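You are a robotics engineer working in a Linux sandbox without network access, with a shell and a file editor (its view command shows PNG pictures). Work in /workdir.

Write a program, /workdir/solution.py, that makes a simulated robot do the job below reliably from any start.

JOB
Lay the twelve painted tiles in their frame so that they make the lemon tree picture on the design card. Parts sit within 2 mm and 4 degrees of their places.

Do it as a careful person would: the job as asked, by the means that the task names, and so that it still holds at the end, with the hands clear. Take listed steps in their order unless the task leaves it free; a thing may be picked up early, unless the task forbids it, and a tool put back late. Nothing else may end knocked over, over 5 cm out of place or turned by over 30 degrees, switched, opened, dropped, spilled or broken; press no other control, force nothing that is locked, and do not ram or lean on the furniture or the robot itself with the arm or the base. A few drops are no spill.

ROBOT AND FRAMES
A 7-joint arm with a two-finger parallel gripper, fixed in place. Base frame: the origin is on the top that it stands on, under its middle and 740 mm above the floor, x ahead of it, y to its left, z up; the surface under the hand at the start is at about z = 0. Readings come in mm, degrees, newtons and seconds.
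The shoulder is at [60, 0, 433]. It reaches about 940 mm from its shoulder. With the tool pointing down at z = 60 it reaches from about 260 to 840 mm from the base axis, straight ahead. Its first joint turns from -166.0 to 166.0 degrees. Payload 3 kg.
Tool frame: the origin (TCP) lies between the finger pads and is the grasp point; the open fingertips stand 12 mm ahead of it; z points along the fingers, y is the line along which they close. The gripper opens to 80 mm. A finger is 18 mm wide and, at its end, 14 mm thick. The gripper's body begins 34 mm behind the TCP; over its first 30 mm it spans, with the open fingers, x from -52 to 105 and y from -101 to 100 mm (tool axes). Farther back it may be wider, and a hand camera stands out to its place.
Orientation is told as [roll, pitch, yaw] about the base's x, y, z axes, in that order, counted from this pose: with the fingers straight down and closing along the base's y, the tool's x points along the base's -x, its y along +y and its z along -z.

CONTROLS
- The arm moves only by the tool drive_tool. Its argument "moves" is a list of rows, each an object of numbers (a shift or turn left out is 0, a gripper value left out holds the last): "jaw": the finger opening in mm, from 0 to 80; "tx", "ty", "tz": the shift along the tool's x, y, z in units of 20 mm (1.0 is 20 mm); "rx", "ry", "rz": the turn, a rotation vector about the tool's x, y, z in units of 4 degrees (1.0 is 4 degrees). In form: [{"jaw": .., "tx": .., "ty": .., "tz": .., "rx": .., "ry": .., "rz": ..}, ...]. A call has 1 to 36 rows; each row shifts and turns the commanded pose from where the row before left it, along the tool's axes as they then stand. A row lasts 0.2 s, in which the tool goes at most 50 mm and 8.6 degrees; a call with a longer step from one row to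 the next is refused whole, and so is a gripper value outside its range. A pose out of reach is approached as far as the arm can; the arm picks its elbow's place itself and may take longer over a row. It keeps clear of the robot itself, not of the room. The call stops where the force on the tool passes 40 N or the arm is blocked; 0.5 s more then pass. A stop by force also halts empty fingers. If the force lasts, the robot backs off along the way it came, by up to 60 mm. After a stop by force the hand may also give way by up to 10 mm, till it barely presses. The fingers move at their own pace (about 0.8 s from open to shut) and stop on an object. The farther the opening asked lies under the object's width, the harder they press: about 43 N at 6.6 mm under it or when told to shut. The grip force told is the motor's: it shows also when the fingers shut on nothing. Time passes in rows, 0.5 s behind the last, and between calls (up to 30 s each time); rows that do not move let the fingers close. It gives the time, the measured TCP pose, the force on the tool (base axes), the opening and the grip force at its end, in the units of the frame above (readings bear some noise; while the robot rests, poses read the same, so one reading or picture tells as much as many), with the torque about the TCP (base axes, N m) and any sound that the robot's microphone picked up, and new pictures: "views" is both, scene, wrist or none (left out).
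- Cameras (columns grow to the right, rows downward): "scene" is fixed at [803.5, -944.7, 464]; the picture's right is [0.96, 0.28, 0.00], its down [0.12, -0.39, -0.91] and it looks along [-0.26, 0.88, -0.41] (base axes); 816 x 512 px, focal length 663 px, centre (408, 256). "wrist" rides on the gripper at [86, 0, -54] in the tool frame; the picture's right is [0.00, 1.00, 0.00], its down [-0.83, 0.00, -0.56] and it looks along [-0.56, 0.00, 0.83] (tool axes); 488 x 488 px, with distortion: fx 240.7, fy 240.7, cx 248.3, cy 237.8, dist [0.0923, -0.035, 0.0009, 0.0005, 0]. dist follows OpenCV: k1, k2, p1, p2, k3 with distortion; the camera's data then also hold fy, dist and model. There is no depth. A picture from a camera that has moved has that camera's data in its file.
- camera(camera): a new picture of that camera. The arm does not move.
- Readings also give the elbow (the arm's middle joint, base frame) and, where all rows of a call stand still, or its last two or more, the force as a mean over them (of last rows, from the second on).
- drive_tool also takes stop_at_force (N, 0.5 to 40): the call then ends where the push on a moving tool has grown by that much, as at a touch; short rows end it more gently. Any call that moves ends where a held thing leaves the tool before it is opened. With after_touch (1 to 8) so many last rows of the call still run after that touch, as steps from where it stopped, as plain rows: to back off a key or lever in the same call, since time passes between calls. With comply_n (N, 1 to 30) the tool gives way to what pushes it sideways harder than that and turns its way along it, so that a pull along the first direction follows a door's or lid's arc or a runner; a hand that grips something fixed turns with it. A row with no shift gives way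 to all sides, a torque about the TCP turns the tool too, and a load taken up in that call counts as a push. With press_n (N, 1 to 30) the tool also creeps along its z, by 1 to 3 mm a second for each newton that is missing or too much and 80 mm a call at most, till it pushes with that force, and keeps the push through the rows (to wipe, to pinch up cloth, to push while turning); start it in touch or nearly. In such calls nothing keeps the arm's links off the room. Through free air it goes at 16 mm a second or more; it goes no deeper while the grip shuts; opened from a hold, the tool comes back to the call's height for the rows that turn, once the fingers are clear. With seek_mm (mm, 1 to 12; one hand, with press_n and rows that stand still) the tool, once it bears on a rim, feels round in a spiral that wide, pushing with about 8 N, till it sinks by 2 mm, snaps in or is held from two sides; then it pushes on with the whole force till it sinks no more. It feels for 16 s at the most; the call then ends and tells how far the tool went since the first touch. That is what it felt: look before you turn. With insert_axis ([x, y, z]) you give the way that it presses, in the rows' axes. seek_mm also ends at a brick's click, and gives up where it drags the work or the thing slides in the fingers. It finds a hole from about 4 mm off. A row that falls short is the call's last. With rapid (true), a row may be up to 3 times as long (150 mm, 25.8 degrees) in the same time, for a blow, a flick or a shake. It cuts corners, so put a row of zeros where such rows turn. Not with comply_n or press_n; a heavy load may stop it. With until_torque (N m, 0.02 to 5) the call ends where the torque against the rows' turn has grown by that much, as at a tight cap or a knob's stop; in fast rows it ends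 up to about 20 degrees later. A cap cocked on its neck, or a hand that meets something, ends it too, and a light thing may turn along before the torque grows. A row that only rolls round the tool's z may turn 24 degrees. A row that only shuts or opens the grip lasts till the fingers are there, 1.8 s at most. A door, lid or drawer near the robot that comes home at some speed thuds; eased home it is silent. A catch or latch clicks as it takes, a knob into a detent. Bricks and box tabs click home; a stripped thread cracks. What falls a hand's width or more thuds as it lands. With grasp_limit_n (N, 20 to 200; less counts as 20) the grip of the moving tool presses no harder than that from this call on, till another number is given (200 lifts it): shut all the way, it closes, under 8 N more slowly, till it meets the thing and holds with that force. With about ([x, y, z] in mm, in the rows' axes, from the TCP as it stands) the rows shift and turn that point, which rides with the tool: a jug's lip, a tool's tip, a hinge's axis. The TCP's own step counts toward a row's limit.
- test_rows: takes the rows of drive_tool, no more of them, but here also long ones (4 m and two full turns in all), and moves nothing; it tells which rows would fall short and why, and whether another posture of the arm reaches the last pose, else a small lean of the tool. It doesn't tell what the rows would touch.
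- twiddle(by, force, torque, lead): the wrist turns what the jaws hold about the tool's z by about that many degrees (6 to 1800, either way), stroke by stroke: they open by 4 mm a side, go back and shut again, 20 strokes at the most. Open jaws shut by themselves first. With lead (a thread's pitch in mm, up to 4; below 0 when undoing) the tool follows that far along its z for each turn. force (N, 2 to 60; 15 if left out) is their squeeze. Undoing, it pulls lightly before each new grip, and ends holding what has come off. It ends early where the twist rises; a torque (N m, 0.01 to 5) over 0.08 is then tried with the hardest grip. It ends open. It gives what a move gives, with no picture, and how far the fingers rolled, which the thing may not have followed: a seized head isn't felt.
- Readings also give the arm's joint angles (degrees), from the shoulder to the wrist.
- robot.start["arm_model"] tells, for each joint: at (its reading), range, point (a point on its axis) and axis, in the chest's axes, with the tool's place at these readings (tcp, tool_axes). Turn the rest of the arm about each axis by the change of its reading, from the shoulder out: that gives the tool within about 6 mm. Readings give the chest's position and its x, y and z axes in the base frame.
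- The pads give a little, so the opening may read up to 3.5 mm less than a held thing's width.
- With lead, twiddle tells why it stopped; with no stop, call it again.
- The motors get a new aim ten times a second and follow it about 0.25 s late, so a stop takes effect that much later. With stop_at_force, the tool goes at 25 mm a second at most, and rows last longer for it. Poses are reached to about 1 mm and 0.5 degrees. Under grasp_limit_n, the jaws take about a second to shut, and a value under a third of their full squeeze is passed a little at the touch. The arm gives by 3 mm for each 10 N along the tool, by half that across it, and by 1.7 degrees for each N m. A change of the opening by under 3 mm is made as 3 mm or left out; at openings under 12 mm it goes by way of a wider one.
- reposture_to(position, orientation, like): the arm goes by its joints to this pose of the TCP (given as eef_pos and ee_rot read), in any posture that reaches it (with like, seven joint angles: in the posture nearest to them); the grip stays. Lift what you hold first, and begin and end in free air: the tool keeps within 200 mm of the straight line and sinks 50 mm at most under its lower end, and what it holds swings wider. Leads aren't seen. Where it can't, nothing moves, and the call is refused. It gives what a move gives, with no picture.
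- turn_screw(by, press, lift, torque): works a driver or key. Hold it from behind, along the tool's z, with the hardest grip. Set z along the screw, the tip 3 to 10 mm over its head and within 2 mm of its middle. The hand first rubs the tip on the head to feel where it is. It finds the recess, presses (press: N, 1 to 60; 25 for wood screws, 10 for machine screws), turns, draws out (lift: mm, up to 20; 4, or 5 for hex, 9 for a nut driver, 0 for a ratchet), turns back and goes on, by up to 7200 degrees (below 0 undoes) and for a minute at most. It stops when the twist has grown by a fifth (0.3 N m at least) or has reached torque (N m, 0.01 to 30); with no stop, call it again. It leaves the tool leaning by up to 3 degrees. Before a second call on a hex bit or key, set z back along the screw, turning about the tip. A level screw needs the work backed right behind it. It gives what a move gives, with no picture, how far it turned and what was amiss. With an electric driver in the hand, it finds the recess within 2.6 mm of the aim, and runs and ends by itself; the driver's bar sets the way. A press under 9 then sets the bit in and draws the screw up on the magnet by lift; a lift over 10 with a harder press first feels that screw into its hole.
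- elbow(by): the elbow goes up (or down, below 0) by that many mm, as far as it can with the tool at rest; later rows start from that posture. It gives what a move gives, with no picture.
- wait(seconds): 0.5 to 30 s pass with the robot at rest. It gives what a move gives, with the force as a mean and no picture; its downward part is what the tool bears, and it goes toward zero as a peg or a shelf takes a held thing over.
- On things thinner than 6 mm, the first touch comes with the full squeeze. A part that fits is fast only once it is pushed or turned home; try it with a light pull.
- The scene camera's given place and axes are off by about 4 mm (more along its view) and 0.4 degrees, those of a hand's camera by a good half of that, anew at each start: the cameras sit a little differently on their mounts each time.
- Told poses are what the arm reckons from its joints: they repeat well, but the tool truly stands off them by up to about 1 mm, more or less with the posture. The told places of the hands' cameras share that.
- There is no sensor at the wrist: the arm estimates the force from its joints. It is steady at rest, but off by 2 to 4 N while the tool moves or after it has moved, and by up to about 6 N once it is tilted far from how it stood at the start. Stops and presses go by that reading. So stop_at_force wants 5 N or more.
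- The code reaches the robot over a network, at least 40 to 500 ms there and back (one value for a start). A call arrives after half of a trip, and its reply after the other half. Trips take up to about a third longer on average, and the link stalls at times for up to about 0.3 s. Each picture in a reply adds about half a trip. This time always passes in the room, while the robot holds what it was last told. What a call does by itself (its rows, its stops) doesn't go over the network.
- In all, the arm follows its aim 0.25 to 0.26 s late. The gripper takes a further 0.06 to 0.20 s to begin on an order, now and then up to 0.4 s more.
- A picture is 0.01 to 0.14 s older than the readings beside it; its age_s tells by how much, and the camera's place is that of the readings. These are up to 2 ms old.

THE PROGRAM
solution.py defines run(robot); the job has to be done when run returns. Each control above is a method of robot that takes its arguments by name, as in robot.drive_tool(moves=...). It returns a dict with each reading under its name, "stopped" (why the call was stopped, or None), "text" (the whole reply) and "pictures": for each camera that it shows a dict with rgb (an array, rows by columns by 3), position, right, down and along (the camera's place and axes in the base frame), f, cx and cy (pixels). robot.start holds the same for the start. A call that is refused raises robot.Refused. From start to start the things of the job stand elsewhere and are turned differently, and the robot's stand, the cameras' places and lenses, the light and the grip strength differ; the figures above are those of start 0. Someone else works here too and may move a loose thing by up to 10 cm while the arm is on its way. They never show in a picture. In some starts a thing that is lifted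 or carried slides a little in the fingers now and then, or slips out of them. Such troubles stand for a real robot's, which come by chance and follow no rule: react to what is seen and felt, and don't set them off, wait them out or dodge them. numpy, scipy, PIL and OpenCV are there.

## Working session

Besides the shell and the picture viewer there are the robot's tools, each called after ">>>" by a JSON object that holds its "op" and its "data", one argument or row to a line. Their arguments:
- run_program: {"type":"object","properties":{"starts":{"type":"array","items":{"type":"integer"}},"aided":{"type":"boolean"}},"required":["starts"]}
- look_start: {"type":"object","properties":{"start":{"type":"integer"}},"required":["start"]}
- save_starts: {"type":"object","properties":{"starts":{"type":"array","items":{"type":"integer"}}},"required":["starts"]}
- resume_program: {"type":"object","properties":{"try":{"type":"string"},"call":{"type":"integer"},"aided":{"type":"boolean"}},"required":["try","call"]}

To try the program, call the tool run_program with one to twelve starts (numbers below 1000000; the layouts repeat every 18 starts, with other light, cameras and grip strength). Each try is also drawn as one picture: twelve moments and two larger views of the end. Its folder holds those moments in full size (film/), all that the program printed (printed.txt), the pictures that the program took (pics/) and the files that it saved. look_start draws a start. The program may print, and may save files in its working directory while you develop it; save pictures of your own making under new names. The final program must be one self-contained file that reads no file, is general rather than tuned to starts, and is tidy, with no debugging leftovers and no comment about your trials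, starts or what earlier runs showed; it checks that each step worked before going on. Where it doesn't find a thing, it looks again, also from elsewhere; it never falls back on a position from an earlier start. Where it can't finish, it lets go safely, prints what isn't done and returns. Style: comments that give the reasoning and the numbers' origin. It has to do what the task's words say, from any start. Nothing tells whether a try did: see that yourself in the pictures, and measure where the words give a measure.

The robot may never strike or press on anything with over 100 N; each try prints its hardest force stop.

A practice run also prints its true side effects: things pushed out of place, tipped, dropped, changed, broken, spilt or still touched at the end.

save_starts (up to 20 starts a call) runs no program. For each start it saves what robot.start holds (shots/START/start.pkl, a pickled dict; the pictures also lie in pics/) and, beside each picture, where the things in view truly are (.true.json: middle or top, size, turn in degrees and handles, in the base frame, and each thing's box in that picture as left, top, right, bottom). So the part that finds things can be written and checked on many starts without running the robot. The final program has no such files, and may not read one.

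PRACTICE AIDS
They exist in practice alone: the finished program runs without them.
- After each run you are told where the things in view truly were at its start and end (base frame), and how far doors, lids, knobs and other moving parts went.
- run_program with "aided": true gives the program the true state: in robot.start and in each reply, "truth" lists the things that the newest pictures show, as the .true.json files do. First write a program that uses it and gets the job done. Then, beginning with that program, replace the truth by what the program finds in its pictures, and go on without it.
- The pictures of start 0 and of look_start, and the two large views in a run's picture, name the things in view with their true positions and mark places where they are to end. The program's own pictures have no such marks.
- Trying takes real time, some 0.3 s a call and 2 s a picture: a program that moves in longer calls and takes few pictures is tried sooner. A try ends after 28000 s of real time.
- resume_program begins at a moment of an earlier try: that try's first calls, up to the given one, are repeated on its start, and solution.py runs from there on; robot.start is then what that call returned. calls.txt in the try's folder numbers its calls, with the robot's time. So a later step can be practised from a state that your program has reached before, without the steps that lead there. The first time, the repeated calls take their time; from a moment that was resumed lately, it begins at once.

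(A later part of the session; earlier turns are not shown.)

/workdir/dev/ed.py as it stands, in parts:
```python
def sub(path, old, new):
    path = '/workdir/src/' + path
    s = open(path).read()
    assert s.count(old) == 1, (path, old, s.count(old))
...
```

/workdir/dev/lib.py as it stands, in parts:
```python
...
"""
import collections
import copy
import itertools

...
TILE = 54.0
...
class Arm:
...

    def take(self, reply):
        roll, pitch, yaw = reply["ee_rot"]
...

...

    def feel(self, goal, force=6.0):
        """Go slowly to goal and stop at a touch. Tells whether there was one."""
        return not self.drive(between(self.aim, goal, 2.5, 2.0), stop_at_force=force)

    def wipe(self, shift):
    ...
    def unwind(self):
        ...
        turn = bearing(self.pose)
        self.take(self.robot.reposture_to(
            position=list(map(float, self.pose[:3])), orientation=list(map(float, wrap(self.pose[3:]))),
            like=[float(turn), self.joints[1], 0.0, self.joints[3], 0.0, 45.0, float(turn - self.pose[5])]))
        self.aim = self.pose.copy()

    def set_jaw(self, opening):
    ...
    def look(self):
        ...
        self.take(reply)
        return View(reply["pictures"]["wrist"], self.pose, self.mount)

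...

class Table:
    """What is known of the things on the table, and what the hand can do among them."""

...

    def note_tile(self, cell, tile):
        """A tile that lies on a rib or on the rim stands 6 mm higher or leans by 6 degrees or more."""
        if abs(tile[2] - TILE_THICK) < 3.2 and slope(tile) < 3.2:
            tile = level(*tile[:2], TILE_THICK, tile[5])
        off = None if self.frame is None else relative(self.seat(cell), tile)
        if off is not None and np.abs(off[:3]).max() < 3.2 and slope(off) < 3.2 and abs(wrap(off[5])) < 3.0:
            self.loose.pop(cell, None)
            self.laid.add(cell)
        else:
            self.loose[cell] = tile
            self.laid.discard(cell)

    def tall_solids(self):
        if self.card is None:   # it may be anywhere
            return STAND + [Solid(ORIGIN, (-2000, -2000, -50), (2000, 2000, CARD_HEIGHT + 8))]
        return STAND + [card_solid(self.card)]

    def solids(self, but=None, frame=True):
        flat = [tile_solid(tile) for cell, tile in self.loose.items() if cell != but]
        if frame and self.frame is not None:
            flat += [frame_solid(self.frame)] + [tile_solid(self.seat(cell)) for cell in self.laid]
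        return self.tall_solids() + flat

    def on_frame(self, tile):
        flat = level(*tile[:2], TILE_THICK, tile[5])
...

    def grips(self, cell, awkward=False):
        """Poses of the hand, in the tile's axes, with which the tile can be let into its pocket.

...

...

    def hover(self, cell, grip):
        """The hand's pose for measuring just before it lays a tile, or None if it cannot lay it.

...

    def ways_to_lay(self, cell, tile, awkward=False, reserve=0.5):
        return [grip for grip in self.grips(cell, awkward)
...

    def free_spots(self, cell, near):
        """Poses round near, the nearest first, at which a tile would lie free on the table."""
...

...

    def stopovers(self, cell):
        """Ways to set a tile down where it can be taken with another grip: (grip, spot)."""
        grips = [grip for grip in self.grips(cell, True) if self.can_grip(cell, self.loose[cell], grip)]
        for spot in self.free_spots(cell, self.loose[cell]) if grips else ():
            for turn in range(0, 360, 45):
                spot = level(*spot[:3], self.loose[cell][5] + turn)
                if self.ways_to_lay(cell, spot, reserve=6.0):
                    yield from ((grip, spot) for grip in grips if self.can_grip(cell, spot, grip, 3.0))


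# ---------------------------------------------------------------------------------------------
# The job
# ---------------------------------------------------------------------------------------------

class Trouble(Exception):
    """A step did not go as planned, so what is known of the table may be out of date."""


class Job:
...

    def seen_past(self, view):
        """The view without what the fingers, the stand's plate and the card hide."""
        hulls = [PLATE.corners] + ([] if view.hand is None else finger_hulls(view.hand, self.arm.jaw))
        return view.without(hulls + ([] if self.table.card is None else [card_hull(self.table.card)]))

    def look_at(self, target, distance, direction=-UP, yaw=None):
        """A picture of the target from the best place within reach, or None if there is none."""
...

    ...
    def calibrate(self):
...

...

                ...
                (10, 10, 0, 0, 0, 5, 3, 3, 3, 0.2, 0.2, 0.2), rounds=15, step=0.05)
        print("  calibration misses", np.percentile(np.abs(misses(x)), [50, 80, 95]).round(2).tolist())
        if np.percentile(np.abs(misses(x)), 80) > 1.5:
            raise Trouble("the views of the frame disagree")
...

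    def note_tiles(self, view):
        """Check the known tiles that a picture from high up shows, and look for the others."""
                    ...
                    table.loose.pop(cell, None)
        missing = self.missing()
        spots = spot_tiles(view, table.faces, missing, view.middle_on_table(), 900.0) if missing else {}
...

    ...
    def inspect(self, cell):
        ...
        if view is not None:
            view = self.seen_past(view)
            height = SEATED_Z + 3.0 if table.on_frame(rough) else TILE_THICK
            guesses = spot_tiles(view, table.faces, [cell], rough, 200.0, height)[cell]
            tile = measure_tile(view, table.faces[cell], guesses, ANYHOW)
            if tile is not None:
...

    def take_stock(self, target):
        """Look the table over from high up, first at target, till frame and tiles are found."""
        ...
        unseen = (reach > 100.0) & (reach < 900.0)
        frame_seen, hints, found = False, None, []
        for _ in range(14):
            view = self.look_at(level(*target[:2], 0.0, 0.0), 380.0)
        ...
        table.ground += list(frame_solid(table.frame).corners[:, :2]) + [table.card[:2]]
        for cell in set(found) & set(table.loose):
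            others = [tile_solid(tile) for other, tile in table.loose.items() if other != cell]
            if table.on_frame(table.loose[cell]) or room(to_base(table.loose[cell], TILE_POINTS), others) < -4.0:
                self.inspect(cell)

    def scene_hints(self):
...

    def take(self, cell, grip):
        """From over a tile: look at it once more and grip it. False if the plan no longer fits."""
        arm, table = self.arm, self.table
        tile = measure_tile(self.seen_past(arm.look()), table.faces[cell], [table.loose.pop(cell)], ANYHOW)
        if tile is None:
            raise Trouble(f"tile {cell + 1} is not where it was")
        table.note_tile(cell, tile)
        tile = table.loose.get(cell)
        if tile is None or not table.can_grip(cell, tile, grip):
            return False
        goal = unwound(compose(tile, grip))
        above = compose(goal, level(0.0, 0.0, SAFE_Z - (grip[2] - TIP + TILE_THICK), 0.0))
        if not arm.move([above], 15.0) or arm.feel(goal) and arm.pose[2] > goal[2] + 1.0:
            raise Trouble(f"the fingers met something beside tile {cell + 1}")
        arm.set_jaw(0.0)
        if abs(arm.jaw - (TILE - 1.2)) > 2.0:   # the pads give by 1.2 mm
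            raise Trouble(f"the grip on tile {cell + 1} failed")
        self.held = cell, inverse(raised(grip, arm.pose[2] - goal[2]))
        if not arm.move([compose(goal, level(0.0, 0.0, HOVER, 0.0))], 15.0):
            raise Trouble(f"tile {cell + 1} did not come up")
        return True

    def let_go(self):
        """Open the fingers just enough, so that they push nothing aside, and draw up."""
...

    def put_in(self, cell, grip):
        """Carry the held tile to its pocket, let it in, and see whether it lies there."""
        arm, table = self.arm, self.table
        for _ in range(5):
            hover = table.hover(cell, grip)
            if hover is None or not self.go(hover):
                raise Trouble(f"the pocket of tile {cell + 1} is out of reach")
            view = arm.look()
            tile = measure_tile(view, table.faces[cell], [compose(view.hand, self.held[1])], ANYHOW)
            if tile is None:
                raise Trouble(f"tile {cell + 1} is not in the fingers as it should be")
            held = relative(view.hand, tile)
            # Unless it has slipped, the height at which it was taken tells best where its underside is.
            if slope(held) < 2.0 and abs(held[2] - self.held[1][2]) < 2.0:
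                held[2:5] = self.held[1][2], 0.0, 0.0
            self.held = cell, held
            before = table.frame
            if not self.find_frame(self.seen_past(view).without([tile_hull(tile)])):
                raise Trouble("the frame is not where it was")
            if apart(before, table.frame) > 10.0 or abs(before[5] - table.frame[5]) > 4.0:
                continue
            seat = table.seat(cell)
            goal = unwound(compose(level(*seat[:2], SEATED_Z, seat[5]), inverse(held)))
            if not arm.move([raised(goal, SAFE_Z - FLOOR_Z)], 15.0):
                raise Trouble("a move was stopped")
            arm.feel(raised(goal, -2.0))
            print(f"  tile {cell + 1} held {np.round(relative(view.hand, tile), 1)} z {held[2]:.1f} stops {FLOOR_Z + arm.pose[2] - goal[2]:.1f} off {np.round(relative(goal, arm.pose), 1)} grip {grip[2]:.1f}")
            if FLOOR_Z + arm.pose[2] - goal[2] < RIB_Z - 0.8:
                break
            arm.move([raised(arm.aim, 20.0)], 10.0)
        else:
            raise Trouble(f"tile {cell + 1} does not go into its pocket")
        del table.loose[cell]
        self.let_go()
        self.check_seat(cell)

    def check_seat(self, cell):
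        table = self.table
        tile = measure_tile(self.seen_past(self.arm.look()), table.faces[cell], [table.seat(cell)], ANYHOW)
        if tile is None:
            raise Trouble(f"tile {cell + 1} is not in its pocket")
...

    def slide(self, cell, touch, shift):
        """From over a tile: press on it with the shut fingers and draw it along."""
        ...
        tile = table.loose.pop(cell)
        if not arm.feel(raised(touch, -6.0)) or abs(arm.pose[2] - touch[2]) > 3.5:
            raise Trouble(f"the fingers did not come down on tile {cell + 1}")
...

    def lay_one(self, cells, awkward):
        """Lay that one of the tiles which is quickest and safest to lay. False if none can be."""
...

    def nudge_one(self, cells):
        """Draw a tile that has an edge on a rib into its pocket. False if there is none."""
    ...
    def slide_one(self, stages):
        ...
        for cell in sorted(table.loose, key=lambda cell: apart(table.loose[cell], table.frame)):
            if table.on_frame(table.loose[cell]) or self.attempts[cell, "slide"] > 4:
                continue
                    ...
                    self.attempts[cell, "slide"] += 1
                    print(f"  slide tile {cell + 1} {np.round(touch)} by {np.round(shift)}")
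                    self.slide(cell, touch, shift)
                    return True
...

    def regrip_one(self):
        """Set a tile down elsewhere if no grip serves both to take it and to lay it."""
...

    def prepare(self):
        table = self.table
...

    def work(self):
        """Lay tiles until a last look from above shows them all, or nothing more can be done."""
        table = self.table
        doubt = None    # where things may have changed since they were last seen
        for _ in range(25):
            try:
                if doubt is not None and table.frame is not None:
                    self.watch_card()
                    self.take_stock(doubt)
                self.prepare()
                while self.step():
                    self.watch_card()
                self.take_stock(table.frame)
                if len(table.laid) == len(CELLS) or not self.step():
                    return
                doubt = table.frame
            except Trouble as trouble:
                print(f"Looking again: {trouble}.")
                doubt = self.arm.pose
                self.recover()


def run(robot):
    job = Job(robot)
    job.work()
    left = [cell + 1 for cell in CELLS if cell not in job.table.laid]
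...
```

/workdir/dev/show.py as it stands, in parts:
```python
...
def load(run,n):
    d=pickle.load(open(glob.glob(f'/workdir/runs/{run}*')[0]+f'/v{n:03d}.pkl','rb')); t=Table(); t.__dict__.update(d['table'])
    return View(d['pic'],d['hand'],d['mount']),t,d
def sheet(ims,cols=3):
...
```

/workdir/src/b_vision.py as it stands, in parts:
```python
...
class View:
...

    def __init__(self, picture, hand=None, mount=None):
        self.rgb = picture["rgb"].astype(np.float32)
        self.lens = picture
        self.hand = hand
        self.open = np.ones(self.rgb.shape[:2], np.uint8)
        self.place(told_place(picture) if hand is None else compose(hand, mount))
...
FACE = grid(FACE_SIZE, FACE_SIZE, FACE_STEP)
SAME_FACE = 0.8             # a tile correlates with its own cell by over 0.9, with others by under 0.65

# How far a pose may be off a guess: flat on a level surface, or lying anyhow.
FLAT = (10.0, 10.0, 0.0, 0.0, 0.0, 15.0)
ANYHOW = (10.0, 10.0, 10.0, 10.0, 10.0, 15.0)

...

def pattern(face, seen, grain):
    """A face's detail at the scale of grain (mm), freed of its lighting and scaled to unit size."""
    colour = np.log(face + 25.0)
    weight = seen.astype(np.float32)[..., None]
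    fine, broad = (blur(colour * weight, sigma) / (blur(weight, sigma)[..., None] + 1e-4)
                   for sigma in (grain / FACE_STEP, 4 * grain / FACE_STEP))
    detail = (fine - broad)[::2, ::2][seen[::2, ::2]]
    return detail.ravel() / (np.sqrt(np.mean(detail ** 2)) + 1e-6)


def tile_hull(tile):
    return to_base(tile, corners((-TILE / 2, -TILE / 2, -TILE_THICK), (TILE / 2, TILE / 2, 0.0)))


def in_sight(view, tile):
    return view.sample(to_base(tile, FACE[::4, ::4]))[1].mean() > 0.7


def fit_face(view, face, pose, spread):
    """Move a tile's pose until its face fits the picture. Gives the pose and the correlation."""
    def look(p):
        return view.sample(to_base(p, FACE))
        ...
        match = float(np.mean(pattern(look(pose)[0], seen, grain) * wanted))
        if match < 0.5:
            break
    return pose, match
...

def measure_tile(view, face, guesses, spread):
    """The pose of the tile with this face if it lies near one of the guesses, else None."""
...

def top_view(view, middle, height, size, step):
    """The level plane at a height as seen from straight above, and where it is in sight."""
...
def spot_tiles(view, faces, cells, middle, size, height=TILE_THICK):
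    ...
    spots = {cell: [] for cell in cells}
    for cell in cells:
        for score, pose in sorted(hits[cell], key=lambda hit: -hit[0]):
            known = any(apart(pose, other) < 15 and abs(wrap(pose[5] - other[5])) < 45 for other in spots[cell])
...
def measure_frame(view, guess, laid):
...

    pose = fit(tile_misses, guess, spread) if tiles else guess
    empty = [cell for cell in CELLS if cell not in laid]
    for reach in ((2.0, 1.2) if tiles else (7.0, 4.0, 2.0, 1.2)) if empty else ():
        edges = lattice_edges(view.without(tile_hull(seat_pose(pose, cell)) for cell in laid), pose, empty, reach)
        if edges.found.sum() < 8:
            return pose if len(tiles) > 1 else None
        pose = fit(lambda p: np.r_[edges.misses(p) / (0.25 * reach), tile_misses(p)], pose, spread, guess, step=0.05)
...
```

View /workdir/dev/t.png

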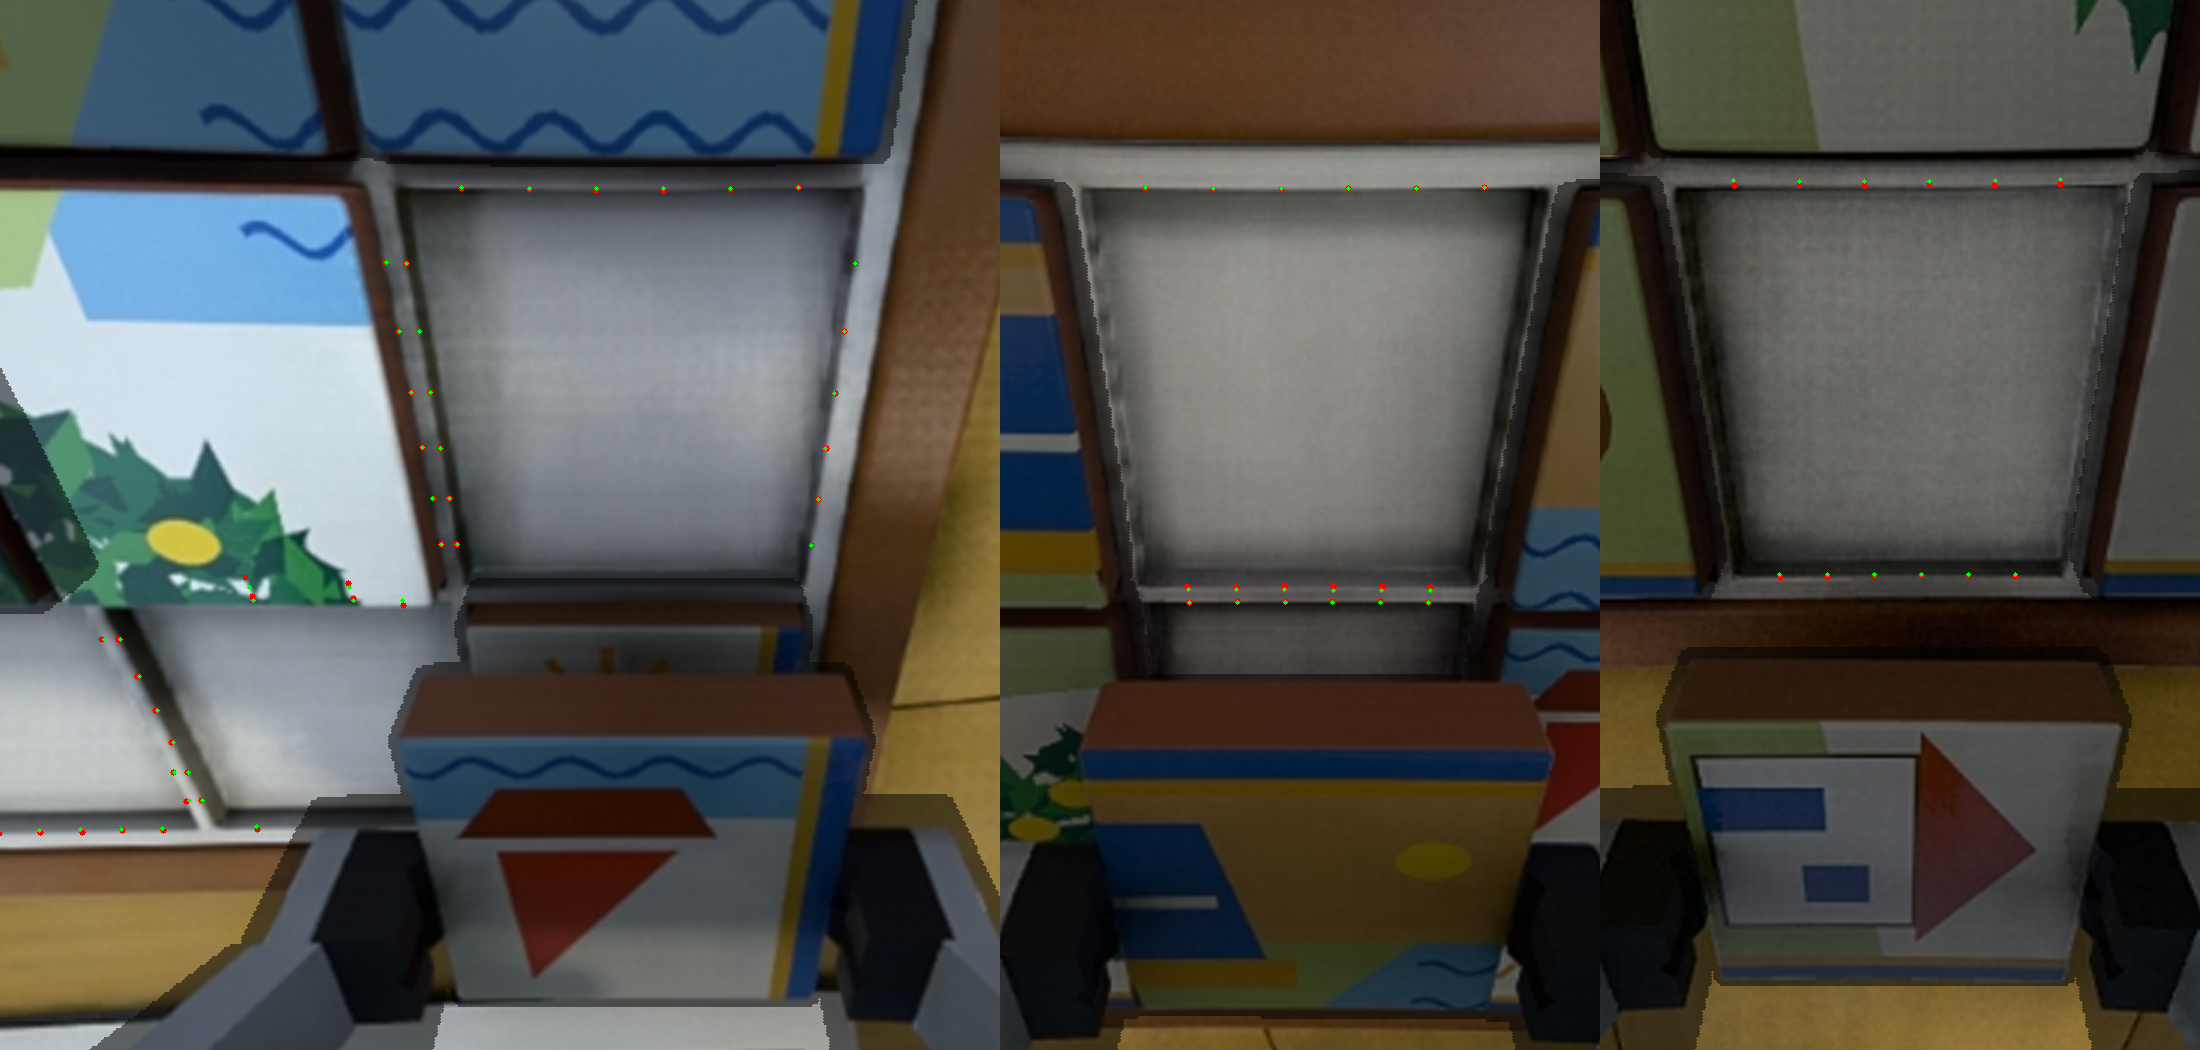

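```bash
cd /workdir && rm -rf src_bak2 && cp -r src src_bak2 && cat > dev/e1.py <<'E'
from ed import *
V='b_vision.py'
span(V,'SAME_FACE = 0.8','# How far a pose may be','''# A tile correlates with its own cell by over 0.8, or 0.6 under a lamp's glare, and with others by
# under 0.6. So finding a tile takes a better match than seeing it again where it is expected.
FOUND, STILL_THERE = 0.8, 0.6
# Brightness, red against green, and yellow against blue. Glare is white, so brightness counts half.
CHANNELS = np.array([[0.29, 0.29, 0.29], [0.71, -0.71, 0.0], [0.41, 0.41, -0.82]], np.float32)

''')
sub(V,'ANYHOW = (10.0, 10.0, 10.0, 10.0, 10.0, 15.0)','ANYHOW = (10.0, 10.0, 12.0, 15.0, 15.0, 15.0)')
span(V,'def pattern(','def in_sight','''def pattern(face, seen, grain):
    """A face's detail at the scale of grain (mm), freed of its lighting and scaled to unit size."""
    weight = seen.astype(np.float32)

    def smooth(image, sigma):
        total = blur(image * weight[..., None], sigma / FACE_STEP).reshape(image.shape)
        return total / (blur(weight, sigma / FACE_STEP)[..., None] + 1e-4)

    colour = face @ CHANNELS.T
    detail = smooth(colour, grain) - smooth(colour, 4 * grain)
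    # Shadow and glare weaken parts of a face, so the contrast is evened out.
    power = smooth(np.mean(detail ** 2, -1, keepdims=True), 5.0)
    detail = (detail / np.sqrt(power + 0.3 * power[seen].mean() + 1e-6))[::2, ::2][seen[::2, ::2]]
    return detail.ravel() / (np.sqrt(np.mean(detail ** 2)) + 1e-6)


def tile_hull(tile, depth=TILE_THICK):
    return to_base(tile, corners((-TILE / 2, -TILE / 2, -depth), (TILE / 2, TILE / 2, 0.0)))


''')
sub(V,'''        if match < 0.5:
            break''','''        if match < 0.45:
            break''')
span(V,'def measure_tile(','def top_view','''def measure_tile(view, face, guesses, spread, least=STILL_THERE):
    """The pose of the tile with this face if it lies near one of the guesses, else None."""
    poses, best = [], least
    for guess in guesses:
        # The painting alone may put the height 5 mm wrong, so the guess's own height is tried too.
        fits = [fit_face(view, face, guess, freedom) for freedom in sorted({FLAT, spread})]
        match = max(match for _, match in fits)
        if match > best:
            poses, best = [pose for pose, other in fits if other > match - 0.06], match
        if best > 0.93:     # some faces match up to 0.85 when they are upside down
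            break
    if not poses:
        return None
    if view.coarseness(poses[0]) > 1.0:
        return poses[0]
    return max((fit_outline(view, pose, spread) for pose in poses), key=lambda found: found[1])[0]


''')
sub(V,'''    pose = fit(tile_misses, guess, spread) if tiles else guess
    empty = [cell for cell in CELLS if cell not in laid]
    for reach in ((2.0, 1.2) if tiles else (7.0, 4.0, 2.0, 1.2)) if empty else ():
        edges = lattice_edges(view.without(tile_hull(seat_pose(pose, cell)) for cell in laid), pose, empty, reach)
''','''    pose = fit(tile_misses, guess, spread) if tiles else guess
    empty = [cell for cell in CELLS if cell not in laid]
    for reach in ((2.0, 1.2) if tiles else (7.0, 4.0, 2.0, 1.2)) if empty else ():
        bare = view.without(tile_hull(seat_pose(pose, cell), SEATED_Z - RIB_Z) for cell in laid)
        edges = lattice_edges(bare, pose, empty, reach)
''')

P='d_plan.py'
span(P,'    def note_tile(','    def tall_solids','''    def note_tile(self, cell, tile):
        """A tile that lies on a rib or on the rim stands 6 mm higher or leans by 6 degrees or more."""
        if tile[2] < TILE_THICK + 3.2 and slope(tile) < 3.2:
            tile = level(*tile[:2], TILE_THICK, tile[5])
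        off = None if self.frame is None else relative(self.seat(cell), tile)
        self.forget(cell)
        if off is not None and np.abs(off[[0, 1, 5]] - (0, 0, off[5] - wrap(off[5]))).max() < 3.2 \\
                and -6.0 < off[2] < 3.2 and slope(off) < 3.2:
            self.laid.add(cell)
        else:
            self.loose[cell] = tile

    def forget(self, cell):
        self.laid.discard(cell)
        self.loose.pop(cell, None)

    def missing(self):
        return [cell for cell in CELLS if cell not in self.laid and cell not in self.loose]

    def astray(self):
        """The tiles that have fallen onto something, so that they lie higher or aslant."""
        return [cell for cell, tile in self.loose.items() if tile[2] != TILE_THICK or self.on_frame(tile)]

''')
sub(P,'''        if off is not None and np.abs(off[[0, 1, 5]] - (0, 0, off[5] - wrap(off[5]))).max() < 3.2 \\
                and -6.0 < off[2] < 3.2 and slope(off) < 3.2:''','''        if off is not None and off[2] > -6.0 and max(*np.abs(off[:2]), off[2], slope(off), abs(wrap(off[5]))) < 3.2:''')
span(P,'    def grips(self','    def hover(','''    def grips(self, cell):
        """Poses of the hand, in the tile's axes, with which the tile can be let into its pocket.

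        The joints are too narrow for a finger. So the tips end 9 mm over the tile's underside,
        which is 2 mm down in the pocket when they meet a neighbour, or 7 mm where there is none.
        """
        for quarter in range(4):
            beside = any(abs(np.linalg.norm(gap) - PITCH) < 1.0 and abs(gap @ heading(90 * quarter)) < 1.0
                         for gap in (cell_middle(other) - cell_middle(cell) for other in self.laid))
            yield level(0.0, 0.0, TIP + (9.0 if beside else 7.0) - TILE_THICK, 90.0 * quarter)

    def holds(self, cell):
        """Poses of the upright hand, in the tile's axes, that merely get hold of it, the firmest first.

        The pads also hold a tile that lies aslant, once they reach under the top of its lower side.
        """
        tile = self.loose[cell]
        ways = itertools.product((7.0, 5.0, 3.0), (0.0, 10.0, -10.0, 18.0, -18.0), (0.0, 90.0, 180.0, 270.0))
        for depth, along, turn in sorted(ways, key=lambda way: 0.12 * abs(way[1]) - way[0]):
            across = compose(tile, level(*along * heading(turn), turn))
            top = across[2] - abs(axes(across)[2, 1]) * TILE / 2
            middle = to_base(across, -UP * TILE_THICK / 2)
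            yield relative(tile, level(*middle[:2], top - depth + TIP, across[5]))

    def can_come_down(self, cell, hand, reserve=0.5):
        """Whether the open hand can come straight down to a pose round this tile."""
        poses = [raised(hand, up) for up in (0.0, HOVER / 2, HOVER)]
        return possible(poses, hand_points(OPEN_JAW), self.solids(cell), reserve).all()

''')
span(P,'    def ways_to_lay(','    def free_spots','''    def ways_to_lay(self, cell, tile, reserve=0.5):
        return [grip for grip in self.grips(cell)
                if self.can_come_down(cell, compose(tile, grip), reserve) and self.hover(cell, grip) is not None]

''')
span(P,'    def stopovers(',None,'''    def stopovers(self, cell):
        """Ways to set a tile down where it can be taken with a grip to lay it: (hold, spot)."""
        tile = self.loose[cell]
        holds = [hold for hold in self.holds(cell) if self.can_come_down(cell, compose(tile, hold))][:6]
        for spot in self.free_spots(cell, tile) if holds else ():
            for turn in (0, 45, -45, 90, -90, 135, -135, 180):
                spot = level(*spot[:3], tile[5] + turn)
                if self.ways_to_lay(cell, spot, 6.0):
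                    yield from ((hold, spot) for hold in holds
                                if self.can_come_down(cell, setting_down(spot, inverse(hold)), 3.0))


''')
sub(P,'''class Table:''','''def setting_down(spot, held):
    """The upright hand's pose at which a tile, held at any slant, touches the table at spot."""
    hand = level(0.0, 0.0, 0.0, spot[5] - held[5])
    hull = tile_hull(compose(hand, held))
    return unwound(shifted(hand, (*(spot[:2] - hull[:, :2].mean(0)), -hull[:, 2].min())))


class Table:''')

A='c_arm.py'
sub(A,'''    def feel(self, goal, force=6.0):
        """Go slowly to goal and stop at a touch. Tells whether there was one."""
        return not self.drive(between(self.aim, goal, 2.5, 2.0), stop_at_force=force)
''','''    def feel(self, goal, expected=0.0, stride=2.0):
        """Go slowly down to goal and stop at a touch. Tells whether there was one.

        The force reading drifts by nearly as much as a touch takes. So a stop more than
        expected mm over the goal counts only if the hand stops there again.
        """
        for _ in range(2):
            if self.drive(between(self.aim, goal, stride, 2.0), stop_at_force=6.0):
                return False
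            if self.pose[2] < goal[2] + expected:
                break
        return True
''')
sub(A,'''        self.take(self.robot.reposture_to(
            position=list(map(float, self.pose[:3])), orientation=list(map(float, wrap(self.pose[3:]))),
            like=[float(turn), self.joints[1], 0.0, self.joints[3], 0.0, 45.0, float(turn - self.pose[5])]))
        self.aim = self.pose.copy()
''','''        like = [turn, self.joints[1], 0.0, self.joints[3], 0.0, 45.0, turn - self.pose[5]]
        try:
            self.take(self.robot.reposture_to(position=self.pose[:3].tolist(), like=list(map(float, like)),
                                              orientation=wrap(self.pose[3:]).tolist()))
        except self.robot.Refused:  # nothing has moved, and the arm can go on as it is
            return
        self.aim = self.pose.copy()
''')

J='e_job.py'
span(J,'    def seen_past(','    def look_at','''    def seen_past(self, view, but=None):
        """The view without what the fingers, the stand's plate, the card and fallen tiles hide."""
        table = self.table
        hulls = [PLATE.corners] + [tile_hull(table.loose[cell]) for cell in table.astray() if cell != but]
        if view.hand is not None:
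            hulls += finger_hulls(view.hand, view.jaw)
        return view.without(hulls + ([] if table.card is None else [card_hull(table.card)]))

''')
sub(V,'''    def __init__(self, picture, hand=None, mount=None):
        self.rgb = picture["rgb"].astype(np.float32)
        self.lens = picture
        self.hand = hand
''','''    def __init__(self, picture, hand=None, mount=None, jaw=None):
        self.rgb = picture["rgb"].astype(np.float32)
        self.lens = picture
        self.hand, self.jaw = hand, jaw
''')
sub(A,'self.pose, self.mount)','self.pose, self.mount, self.jaw)')
sub(J,'finger_hulls(view.hand, self.arm.jaw))\n            card','finger_hulls(view.hand, view.jaw))\n            card')
span(J,'    def note_tiles(','    def take_stock','''    def locate(self, view, cell, near):
        """Measure a tile at the pose near, or else within a hand's width of it, and note it."""
        table = self.table
        view, face = self.seen_past(view, cell), table.faces[cell]
        tile = measure_tile(view, face, [near], ANYHOW, FOUND)
        if tile is None:
            heights = (TILE_THICK, SEATED_Z + 6.0)
            guesses = [pose for z in heights for pose in spot_tiles(view, table.faces, [cell], near, 280.0, z)[cell]]
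            tile = measure_tile(view, face, guesses, ANYHOW, FOUND)
        if tile is None:
            tile = measure_tile(view, face, [near], ANYHOW)
        if tile is not None:
            table.note_tile(cell, tile)
        return tile

    def inspect(self, cell, rough):
        """Look closely at a tile that may not be lying flat.

        From straight above it shows at any slant; squarely from one side, it is measured best.
        """
        table, arm = self.table, self.arm
        table.forget(cell)
        view = self.look_at(level(*rough[:2], SEATED_Z, 0.0), 190.0)
        tile = rough if view is None else self.locate(view, cell, rough)
        if tile is None:
            return
        poses = unwound([level(*tile[:2], SEATED_Z + 55.0, tile[5] + turn) for turn in (0, 90, 180, 270)])
        poses = poses[possible(poses, hand_points(80.0), table.solids(), 5.0)]
        if any(self.go(pose, 80.0) for pose in sorted(poses, key=lambda pose: effort(arm.aim, pose))):
            view = arm.look()
            self.find_frame(self.seen_past(view))
            self.locate(view, cell, tile)

    def search_tiles(self, view):
        """Look for the missing tiles in a picture from high up."""
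        table = self.table
        clear, missing = self.seen_past(view), table.missing()
        spots = spot_tiles(clear, table.faces, missing, view.middle_on_table(), 900.0) if missing else {}
        for cell, guesses in spots.items():
            tile = measure_tile(clear, table.faces[cell], guesses, FLAT, FOUND)
            if tile is None:
                tile = measure_tile(clear, table.faces[cell], guesses[:2], ANYHOW, FOUND)
            if tile is not None:
                others = [tile_solid(other) for other in table.loose.values()]
                table.loose[cell] = tile
                if cell in table.astray() or room(to_base(tile, TILE_POINTS), others) < -4.0:
                    self.inspect(cell, tile)
                else:
                    table.ground += list(tile_hull(tile)[:, :2])

    def check_tiles(self, view):
        """See whether the known tiles that a picture from high up shows are still there."""
        table = self.table
        for cell, tile in [(cell, table.seat(cell)) for cell in table.laid] + list(table.loose.items()):
            clear = self.seen_past(view, cell)
            if in_sight(clear, tile) and view.coarseness(tile) < 2.4:
                now = measure_tile(clear, table.faces[cell], [tile], FLAT)
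                if now is None or apart(now, tile) > 4.0:
                    if table.on_frame(tile):
                        self.inspect(cell, tile)
                    else:
                        table.forget(cell)

''')
sub(J,'''        frame_seen, hints, found = False, None, []
''','''        frame_seen, hints = False, None
''')
sub(J,'''                view = self.seen_past(view)
                frame_seen = self.find_frame(view) or frame_seen
                found += self.note_tiles(view)
''','''                frame_seen = self.find_frame(self.seen_past(view)) or frame_seen
                # A missing tile may be lying on a known one, so it is looked for first.
                self.search_tiles(view)
                missing = table.missing()
                self.check_tiles(view)
                if table.missing() != missing:
                    self.search_tiles(view)
                view = self.seen_past(view)
''')
sub(J,'''        for cell in set(found) & set(table.loose):
            others = [tile_solid(tile) for other, tile in table.loose.items() if other != cell]
            if table.on_frame(table.loose[cell]) or room(to_base(table.loose[cell], TILE_POINTS), others) < -4.0:
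                self.inspect(cell)
''','')
s=open('/workdir/src/'+J).read().replace('self.missing()','table.missing()').replace("        missing = table.missing()\n        return {","        missing = self.table.missing()\n        return {");open('/workdir/src/'+J,'w').write(s)
span(J,'    def take(self','    def let_go','''    def take(self, cell, grip):
        """From over a tile: look at it once more and grip it. False if the plan no longer fits."""
        arm, table = self.arm, self.table
        before = table.loose.pop(cell)
        if self.locate(arm.look(), cell, before) is None:
            raise Trouble(f"tile {cell + 1} is not where it was")
        if cell in table.laid:
            return False
        change, goal = relative(before, table.loose[cell]), unwound(compose(table.loose[cell], grip))
        if apart(goal, arm.pose) > 15.0 or abs(goal[5] - arm.pose[5]) > 15.0 or abs(change[2]) > 4.0 \\
                or slope(change) > 4.0 or not table.can_come_down(cell, goal):
            return False
        if not arm.move([raised(goal, SAFE_Z - 9.0)], 15.0) or arm.feel(goal, 1.0) and arm.pose[2] > goal[2] + 1.0:
            raise Trouble(f"the fingers met something beside tile {cell + 1}")
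        arm.set_jaw(0.0)
        if abs(arm.jaw - (TILE - 1.0)) > 2.5:   # the pads give by 1 mm
            raise Trouble(f"the grip on tile {cell + 1} failed")
        self.held = cell, relative(raised(goal, arm.pose[2] - goal[2]), table.loose.pop(cell))
        if not arm.move([raised(goal, HOVER)], 15.0):
            raise Trouble(f"tile {cell + 1} did not come up")
        return True

''')
span(J,'    def put_in(','    def slide(self','''    def put_in(self, cell, grip):
        """Carry the held tile to its pocket, let it in, and see whether it lies there."""
        arm, table = self.arm, self.table
        for tries in range(5):
            hover = table.hover(cell, grip)
            if hover is None or not self.go(hover):
                raise Trouble(f"the pocket of tile {cell + 1} is out of reach")
            view = arm.look()
            tile = measure_tile(view, table.faces[cell], [compose(view.hand, self.held[1])], ANYHOW)
            if tile is None:
                raise Trouble(f"tile {cell + 1} is not in the fingers as it should be")
            held = relative(view.hand, tile)
            # Unless it has slipped, the height at which it was taken tells best where its underside is.
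            if slope(held) < 2.0 and abs(held[2] - self.held[1][2]) < 2.0:
                held[2:5] = self.held[1][2], 0.0, 0.0
            self.held = cell, held
            if slope(held) > 5.0:
                raise Trouble(f"tile {cell + 1} has tipped in the fingers")
            before = table.frame
            if not self.find_frame(self.seen_past(view).without([tile_hull(tile)])):
                raise Trouble("the frame is not where it was")
            if apart(before, table.frame) > 10.0 or abs(before[5] - table.frame[5]) > 4.0:
                continue
            seat = table.seat(cell)
            goal = unwound(compose(level(*seat[:2], SEATED_Z, seat[5]), inverse(held)))
            if not arm.move([raised(goal, SAFE_Z - FLOOR_Z)], 15.0):
                raise Trouble("a move was stopped")
            arm.feel(raised(goal, -2.0), 9.0, 1.5)
            # Its underside has to be under the ribs' tops, which the arm tells to about 1 mm. If it
            # stops about there again, it is let go: the pocket's bevel leads it in, or a nudge will.
            if FLOOR_Z + arm.pose[2] - goal[2] < RIB_Z - 0.3 + tries:
                break
            arm.move([raised(arm.aim, 20.0)], 10.0)
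        else:
            raise Trouble(f"tile {cell + 1} does not go into its pocket")
        self.let_go()
        if self.locate(arm.look(), cell, seat) is None:
            raise Trouble(f"tile {cell + 1} is not in its pocket")

    def put_down(self, spot):
        """Set the held tile down at a free spot. False if the hand cannot get there."""
        cell, held = self.held
        goal = setting_down(spot, held)
        if not self.go(raised(goal, HOVER), then=[goal]):
            return False
        if not self.arm.move([raised(goal, SAFE_Z)], 15.0):
            raise Trouble("a move was stopped")
        self.arm.feel(raised(goal, -4.0), 12.0)
        self.table.loose[cell] = spot
        self.let_go()
        return True

''')
sub(J,'if not arm.feel(raised(touch, -6.0)) or','if not arm.feel(raised(touch, -6.0), 9.5) or')
span(J,'    def lay_one(','    def nudge_one','''    def lay_one(self):
        """Lay that tile which is quickest and safest to lay. False if none can be."""
        table = self.table
        plans = []
        for cell in set(table.loose) - set(table.astray()):
            for grip in table.ways_to_lay(cell, table.loose[cell]):
                pick, tried = unwound(compose(table.loose[cell], grip)), self.attempts[cell, grip[5]]
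                cost = effort(self.arm.aim, pick) + effort(pick, table.hover(cell, grip))
                # A deeper grip is worth a detour, and so is one that has not failed before.
                if tried < PATIENCE:
                    plans.append((cost + 80.0 * grip[2] + 150.0 * tried, cell, grip, pick))
        for _, cell, grip, pick in sorted(plans, key=lambda plan: plan[0]):
            if self.go(raised(pick, HOVER), OPEN_JAW, then=[pick]):
                self.attempts[cell, grip[5]] += 1
                if self.take(cell, grip):
                    self.put_in(cell, grip)
                return True
        return False

''')
sub(J,'''    def nudge_one(self, cells):''','''    def nudge_one(self):''')
sub(J,'''        for cell in cells:
            tile, seat = table.loose[cell], table.seat(cell)''','''        for cell in table.astray():
            tile, seat = table.loose[cell], table.seat(cell)''')
sub(J,'''                    self.inspect(cell)
''','''                    self.inspect(cell, seat)
''')
sub(J,'''if table.on_frame(table.loose[cell]) or self.attempts[cell, "slide"] > 4:''','''if cell in table.astray() or self.attempts[cell, "slide"] >= PATIENCE:''')
span(J,'    def regrip_one(','    def prepare','''    def shift_one(self, cells):
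        """Set a tile down elsewhere, if it cannot be laid from where it is. False if none can be."""
        table = self.table
        for cell in [cell for cell in cells if self.attempts[cell, "shift"] < PATIENCE]:
            for hold, spot in itertools.islice(table.stopovers(cell), 12):
                pick = compose(table.loose[cell], hold)
                if self.go(raised(pick, HOVER), OPEN_JAW, then=[pick]):
                    self.attempts[cell, "shift"] += 1
                    if self.take(cell, hold) and not self.put_down(spot):
                        raise Trouble(f"tile {cell + 1} could not be set down")
                    return True
        return False

    def step(self):
        """Do the next thing that brings the picture on. False if there is nothing more to do."""
        self.straighten()
        # A fallen tile comes first, for it is in the way of the others.
        return (self.nudge_one() or self.shift_one(self.table.astray()) or self.lay_one()
                or self.slide_one(1) or self.shift_one(list(self.table.loose)) or self.slide_one(2))

    def recover(self):
        """Leave the hand empty and clear of the table, whatever has happened."""
        arm, table = self.arm, self.table
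        if self.held:
            arm.set_jaw(0.0)
            if arm.jaw < TILE - 8.0:
                self.held = None
        if arm.pose[2] < TIP + HOVER:
            arm.move([raised(arm.aim, TIP + HOVER + 5.0 - arm.pose[2])], 12.0)
        if self.held:
            cell, held = self.held
            if not any(table.can_come_down(cell, setting_down(spot, held), 3.0) and self.put_down(spot)
                       for spot in table.free_spots(cell, compose(arm.pose, held))):
                # There is no better place than right under the hand.
                arm.feel(raised(arm.aim, TIP - arm.pose[2]))
                self.let_go()

''')
span(J,'    def work(self','def run(robot)','''    def work(self):
        """Lay tiles until a last look from above shows them all, or nothing more can be done."""
        table = self.table
        doubt = None    # where things may have changed since they were last seen
        for _ in range(40):
            try:
                self.recover()
                if doubt is not None and table.frame is not None:
                    self.watch_card()
                    self.take_stock(doubt)
                self.prepare()
                while self.step():
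                    self.watch_card()
                self.take_stock(table.frame)
                if len(table.laid) == len(CELLS) or not self.step():
                    return
                doubt = table.frame
            except (Trouble, self.arm.robot.Refused) as trouble:
                print(f"Looking again: {trouble}.")
                doubt = self.arm.pose
        with contextlib.suppress(Trouble, self.arm.robot.Refused):
            self.recover()


''')
sub(J,'''class Trouble(''','''PATIENCE = 8        # how often one way of handling one tile is tried


class Trouble(''')
sub('a_head.py','import collections\n','import collections\nimport contextlib\n')
sub(J,'''        print("  calibration misses", np.percentile(np.abs(misses(x)), [50, 80, 95]).round(2).tolist())
''','')
sub(J,'''                    print(f"  slide tile {cell + 1} {np.round(touch)} by {np.round(shift)}")
''','')
E
cd dev && python3 e1.py && cd .. && cat > src/z_debug.py <<'E'


import pickle, sys
np.set_printoptions(precision=1, suppress=True, linewidth=200)
DROP = 0.0
_state = dict(t=0.0, n=0)
_take = Arm.take
def _take2(self, reply):
    _take(self, reply); _state["t"] = reply["time"]; _state["reply"] = reply
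    if reply.get("stopped") and "as much as was asked" not in reply["stopped"]: print("    STOP", reply["stopped"][:75], self.pose, reply["ft_force"])
Arm.take = _take2
_look = Arm.look
def _look2(self):
    v = _look(self); _state["n"] += 1
    pickle.dump(dict(pic=v.lens, hand=v.hand, mount=self.mount, jaw=self.jaw, table=_state["job"].table.__dict__, held=_state["job"].held), open(f"v{_state['n']:03d}.pkl", "wb"))
    print(f"    [{_state['t']:.0f}s] look {_state['n']} at", self.pose, "q", np.round(self.joints).astype(int))
    return v
Arm.look = _look2
_cf = Arm.can_follow
def _cf2(self, w):
    r = _cf(self, w)
    if not r: print("    REFUSED", np.array(w)[-1])
    return r
Arm.can_follow = _cf2
def _wrap(cls, name, show=lambda s, a, r: ""):
    f = getattr(cls, name)
    def g(self, *a, **k):
        r = f(self, *a, **k); print(f"  [{_state['t']:.0f}s] {name}", [x for x in a if isinstance(x, int)], r, show(self, a, r)); return r
    setattr(cls, name, g)
def _off(s, c, p):
    o = relative(s.table.seat(c), p); o[5] = wrap(o[5]); return o
_wrap(Job, "read_card", lambda s, a, r: s.table.card)
_wrap(Job, "calibrate", lambda s, a, r: (np.round(s.arm.mount, 2).tolist(), s.table.frame))
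_wrap(Arm, "wipe", lambda s, a, r: (a[0], s.pose, _state["reply"]["ft_force"]))
_wrap(Arm, "feel", lambda s, a, r: (sys._getframe(2).f_code.co_name, "off", s.pose - a[0], "held", _state["job"].held and _state["job"].held[1]))
_wrap(Arm, "unwind", lambda s, a, r: np.round(s.joints))
_wrap(Job, "search_tiles", lambda s, a, r: s.table.missing())
_wrap(Job, "find_frame", lambda s, a, r: s.table.frame)
_wrap(Job, "locate", lambda s, a, r: ("SEAT", _off(s, a[1], r)) if a[1] in s.table.laid else "ASTRAY" if a[1] in s.table.astray() else "")
_wrap(Job, "inspect", lambda s, a, r: (len(s.table.laid), {c: _off(s, c, s.table.loose[c]) for c in s.table.astray()}))
_wrap(Job, "take", lambda s, a, r: (s.arm.jaw, a[1]))
_wrap(Job, "put_down", lambda s, a, r: a[0])
_init = Job.__init__
def _init2(self, robot):
    _state["job"] = self; _state["rng"] = np.random.default_rng(int(abs(robot.start["pictures"]["scene"]["position"][0]) * 100) + SEED); _init(self, robot)
Job.__init__ = _init2
SEED = 0
_put_in = Job.put_in
def _put_in2(self, cell, grip):
    rng = _state["rng"]
    if rng.random() < DROP:
        for _ in range(20):
            kind = rng.random()
            if kind < 0.3: spot = compose(self.table.seat(cell), level(*rng.uniform(-9, 9, 2), 0, rng.uniform(-4, 4))); up = 15.0
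            else: spot = compose(self.table.frame, level(*rng.uniform(-1, 1, 2) * (150, 122), 0, rng.uniform(-180, 180) if kind < 0.7 else 90 * rng.integers(4) + rng.uniform(-8, 8))); up = 0.0
            hand = raised(setting_down(spot, self.held[1]), HOVER - up)
            if self.go(hand):
                self.arm.set_jaw(62.0); print("  DROPPED", cell, relative(self.table.frame, spot)); raise Trouble("test drop")
    _put_in(self, cell, grip)
Job.put_in = _put_in2
E
cat > build.sh <<'E'
#!/bin/sh
cd /workdir
cat src/a_head.py src/b_vision.py src/c_arm.py src/d_plan.py src/e_job.py > dev/lib.py
if [ "$1" = dbg ]; then cat dev/lib.py src/z_debug.py | sed "s/^DROP = 0.0/DROP = ${2:-0.0}/; s/^SEED = 0/SEED = ${3:-0}/" > solution.py; else cp dev/lib.py solution.py; fi
python3 -m pyflakes dev/lib.py 2>/dev/null; python3 -c "import ast;ast.parse(open('/workdir/solution.py').read())"
E
sed -i "s/d\['hand'\],d\['mount'\])/d['hand'],d['mount'],d['jaw'])/" dev/show.py; ./build.sh dbg; cat dev/t_plan.py | head -60
cat > dev/t_a.py <<'E'
from show import *
import time
for run,ns,cell in (('015_start6',[13,16,17,27,30,40,46,51],9),('015_start6',[83,84,91,92],6),('015_start6',[40,43,44,47,51],7),('015_start4',[48,49],11)):
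  for n in ns:
    v,t,d=load(run,n); v=v.without(finger_hulls(v.hand,v.jaw)+[card_hull(t.card)])
    t0=time.time()
    g=spot_tiles(v,t.faces,[cell],v.middle_on_table(),900.)[cell]
    print(n,cell,len(g),measure_tile(v,t.faces[cell],g,FLAT,FOUND),measure_tile(v,t.faces[cell],g[:2],ANYHOW,FOUND),round(time.time()-t0,2))
E
python3 dev/t_a.py
```

```text
import sys,time,pickle,json; sys.path.insert(0,'dev')
from lib import *
np.set_printoptions(precision=0,suppress=True,linewidth=160)
cards=pickle.load(open('dev/cards.pkl','rb'))
def table_of(s):
    T=json.load(open(f'shots/{s}/pics/000_scene.true.json'))['things']; t=Table(); t.card=cards[s].copy(); t.card[2]=CARD_MIDDLE_Z
    t.frame=level(*T[0]['centre'][:2],18,t.card[5]+wrap(T[0]['yaw']-t.card[5],180))
    t.loose={c:level(*T[c+1]['centre'][:2],12.7,T[c+1]['yaw']) for c in CELLS}
    t.ground=[p[:2] for x in t.loose.values() for p in tile_hull(x)]+[p[:2] for p in frame_solid(t.frame).corners]+[t.card[:2]]
    return t
if __name__=='__main__':
  for s in map(int,sys.argv[1:]) if len(sys.argv)>1 else range(18):
    t=table_of(s); t0=time.time(); log=[]; d=pickle.load(open(f'shots/{s}/start.pkl','rb')); at=unwound(np.r_[d['eef_pos'],d['ee_rot']])
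    def go(goal,pts):
        global at
        goal=unwound(goal); t1=time.time(); r=find_route(at,goal,pts,t.solids())
        if r is None or len(r)>1 or time.time()-t1>1: log.append(f'[route {r and len(r)} {time.time()-t1:.1f}s z{r and max(p[2] for p in r):.0f}]' if r else f'[NO ROUTE {at} {goal}]')
        at=goal
    p,f=viewpoints(t.card[:3],300,unit(heading(t.card[5]+90)-1.4*UP)); ok=possible(p,hand_points(80),t.solids(),15); i=np.flatnonzero(ok)[f[ok].argmin()]; log.append(f'card flaw {f[i]:.0f} {p[i]}'); go(p[i],hand_points(80))
    p,f=viewpoints(t.frame[:3],380,-UP); ok=possible(p,hand_points(80),t.solids(),15); i=np.flatnonzero(ok)[f[ok].argmin()]; log.append(f'frame flaw {f[i]:.0f}'); go(p[i],hand_points(80))
    for it in range(30):
        if not t.loose: break
        plans=[(effort(at,unwound(compose(t.loose[c],g)))+effort(unwound(compose(t.loose[c],g)),t.hover(c,g))+60*g[2],c,g) for c in t.loose for g in t.ways_to_lay(c,t.loose[c])]
        if plans:
            _,c,g=min(plans,key=lambda p:p[0]); go(compose(t.loose[c],raised(g,HOVER)),hand_points(64)); del t.loose[c]; go(t.hover(c,g),hand_points(54,inverse(g))); t.laid.add(c); log.append(f'{c}{"sd"[int(g[2]<7)]}'); continue
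        for c in t.loose:
            sl=next(t.slides(c,t.loose[c]),None) or next(t.slides(c,t.loose[c],2),None)
            if sl: go(raised(sl[0],HOVER),hand_points(0)); at=unwound(raised(shifted(*sl),HOVER)); log.append(f'slide{c}(r{apart(t.loose[c],SHOULDER):.0f} p{slope(sl[0]):.0f} y{sl[0][5]-bearing(sl[0]):.0f} d{np.linalg.norm(sl[1]):.0f})'); t.loose[c]=shifted(t.loose[c],sl[1]); break
        else:
            for c in t.loose:
                st=next(t.stopovers(c),None)
                if st: log.append(f'stop{c}'); t.loose[c]=st[1]; break
            else: log.append(f'STUCK {t.loose}'); break
    print(s,f'{time.time()-t0:.1f}s',*log,flush=True)
13 9 2 None [427.9  65.3  31.9  37.4   0.6 230.6] 1.13
16 9 1 None [425.8  70.9  11.   35.3  -0.9 230.9] 0.97
17 9 1 None [426.9  69.2  13.4  35.2  -0.3 230.7] 0.91
27 9 2 None [431.3  66.3  20.1 -26.3  -4.6 230. ] 1.05
30 9 1 None [430.4  66.8  26.2  41.1  -0.1 230.7] 1.19
40 9 3 None [427.4  78.6  24.4  27.    0.9 229.6] 1.54
46 9 2 [426.9  77.9  12.7   0.    0.  229.6] [427.8  78.1  20.  -30.4  -3.7 229.9] 1.11
51 9 1 None [407.7  68.6  -8.2  21.7  -0.1 229.6] 1.1
83 6 4 [369.2 -91.6  12.7   0.    0.  175. ] [ 373.8 -101.4   38.1   -4.7   16.1  169.7] 1.47
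84 6 4 None None 1.61
91 6 4 [ 384.2 -122.5   12.7    0.     0.   156.5] [ 384.2 -122.5   12.7    0.     0.   156.5] 1.65
92 6 4 None None 2.32
40 7 1 [422.  -24.4  12.7   0.    0.  299.4] [422.  -24.4  12.7   0.    0.  299.4] 1.28
43 7 1 [421.8 -10.7  12.7   0.    0.  298. ] [421.8 -10.7  12.7   0.    0.  298. ] 1.31
44 7 1 None None 0.92
47 7 0 None None 0.37
51 7 1 [401.4 -43.   12.7   0.    0.  300. ] [401.4 -43.   12.7   0.    0.  300. ] 1.05
48 11 4 [504.2 222.8  12.7   0.    0.  226.4] [494.2 211.6  39.8  -0.5  -0.6 227.2] 1.42
49 11 4 [505.7 235.4  12.7   0.    0.  226.5] [495.6 212.7  37.5  -0.8  -0.5 227.5] 1.61
```

```bash
cd /workdir && cd dev && python3 - <<'E'
from ed import *
sub('e_job.py','''        view = self.look_at(level(*rough[:2], SEATED_Z, 0.0), 190.0)
''','''        rough = level(*rough[:2], SEATED_Z, rough[5])
        view = self.look_at(rough, 190.0)
''')
E
cd .. && ./build.sh dbg 0.45 && cat > dev/lg.sh <<'E'
#!/bin/sh
# compact log of a run
grep -E "${2:-DROPPED|Looking|STOP|REFUSED|inspect|ASTRAY|put_down|wipe|unwind|Done|Not done|Error|Traceback|take \[[0-9]+\] False}" /workdir/runs/$1*/printed.txt | sed -E 's/stopped in row [0-9]+: //; s/array//g; s/ +/ /g' | cut -c1-170
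E
chmod +x dev/lg.sh
```

```text
(no output)
```

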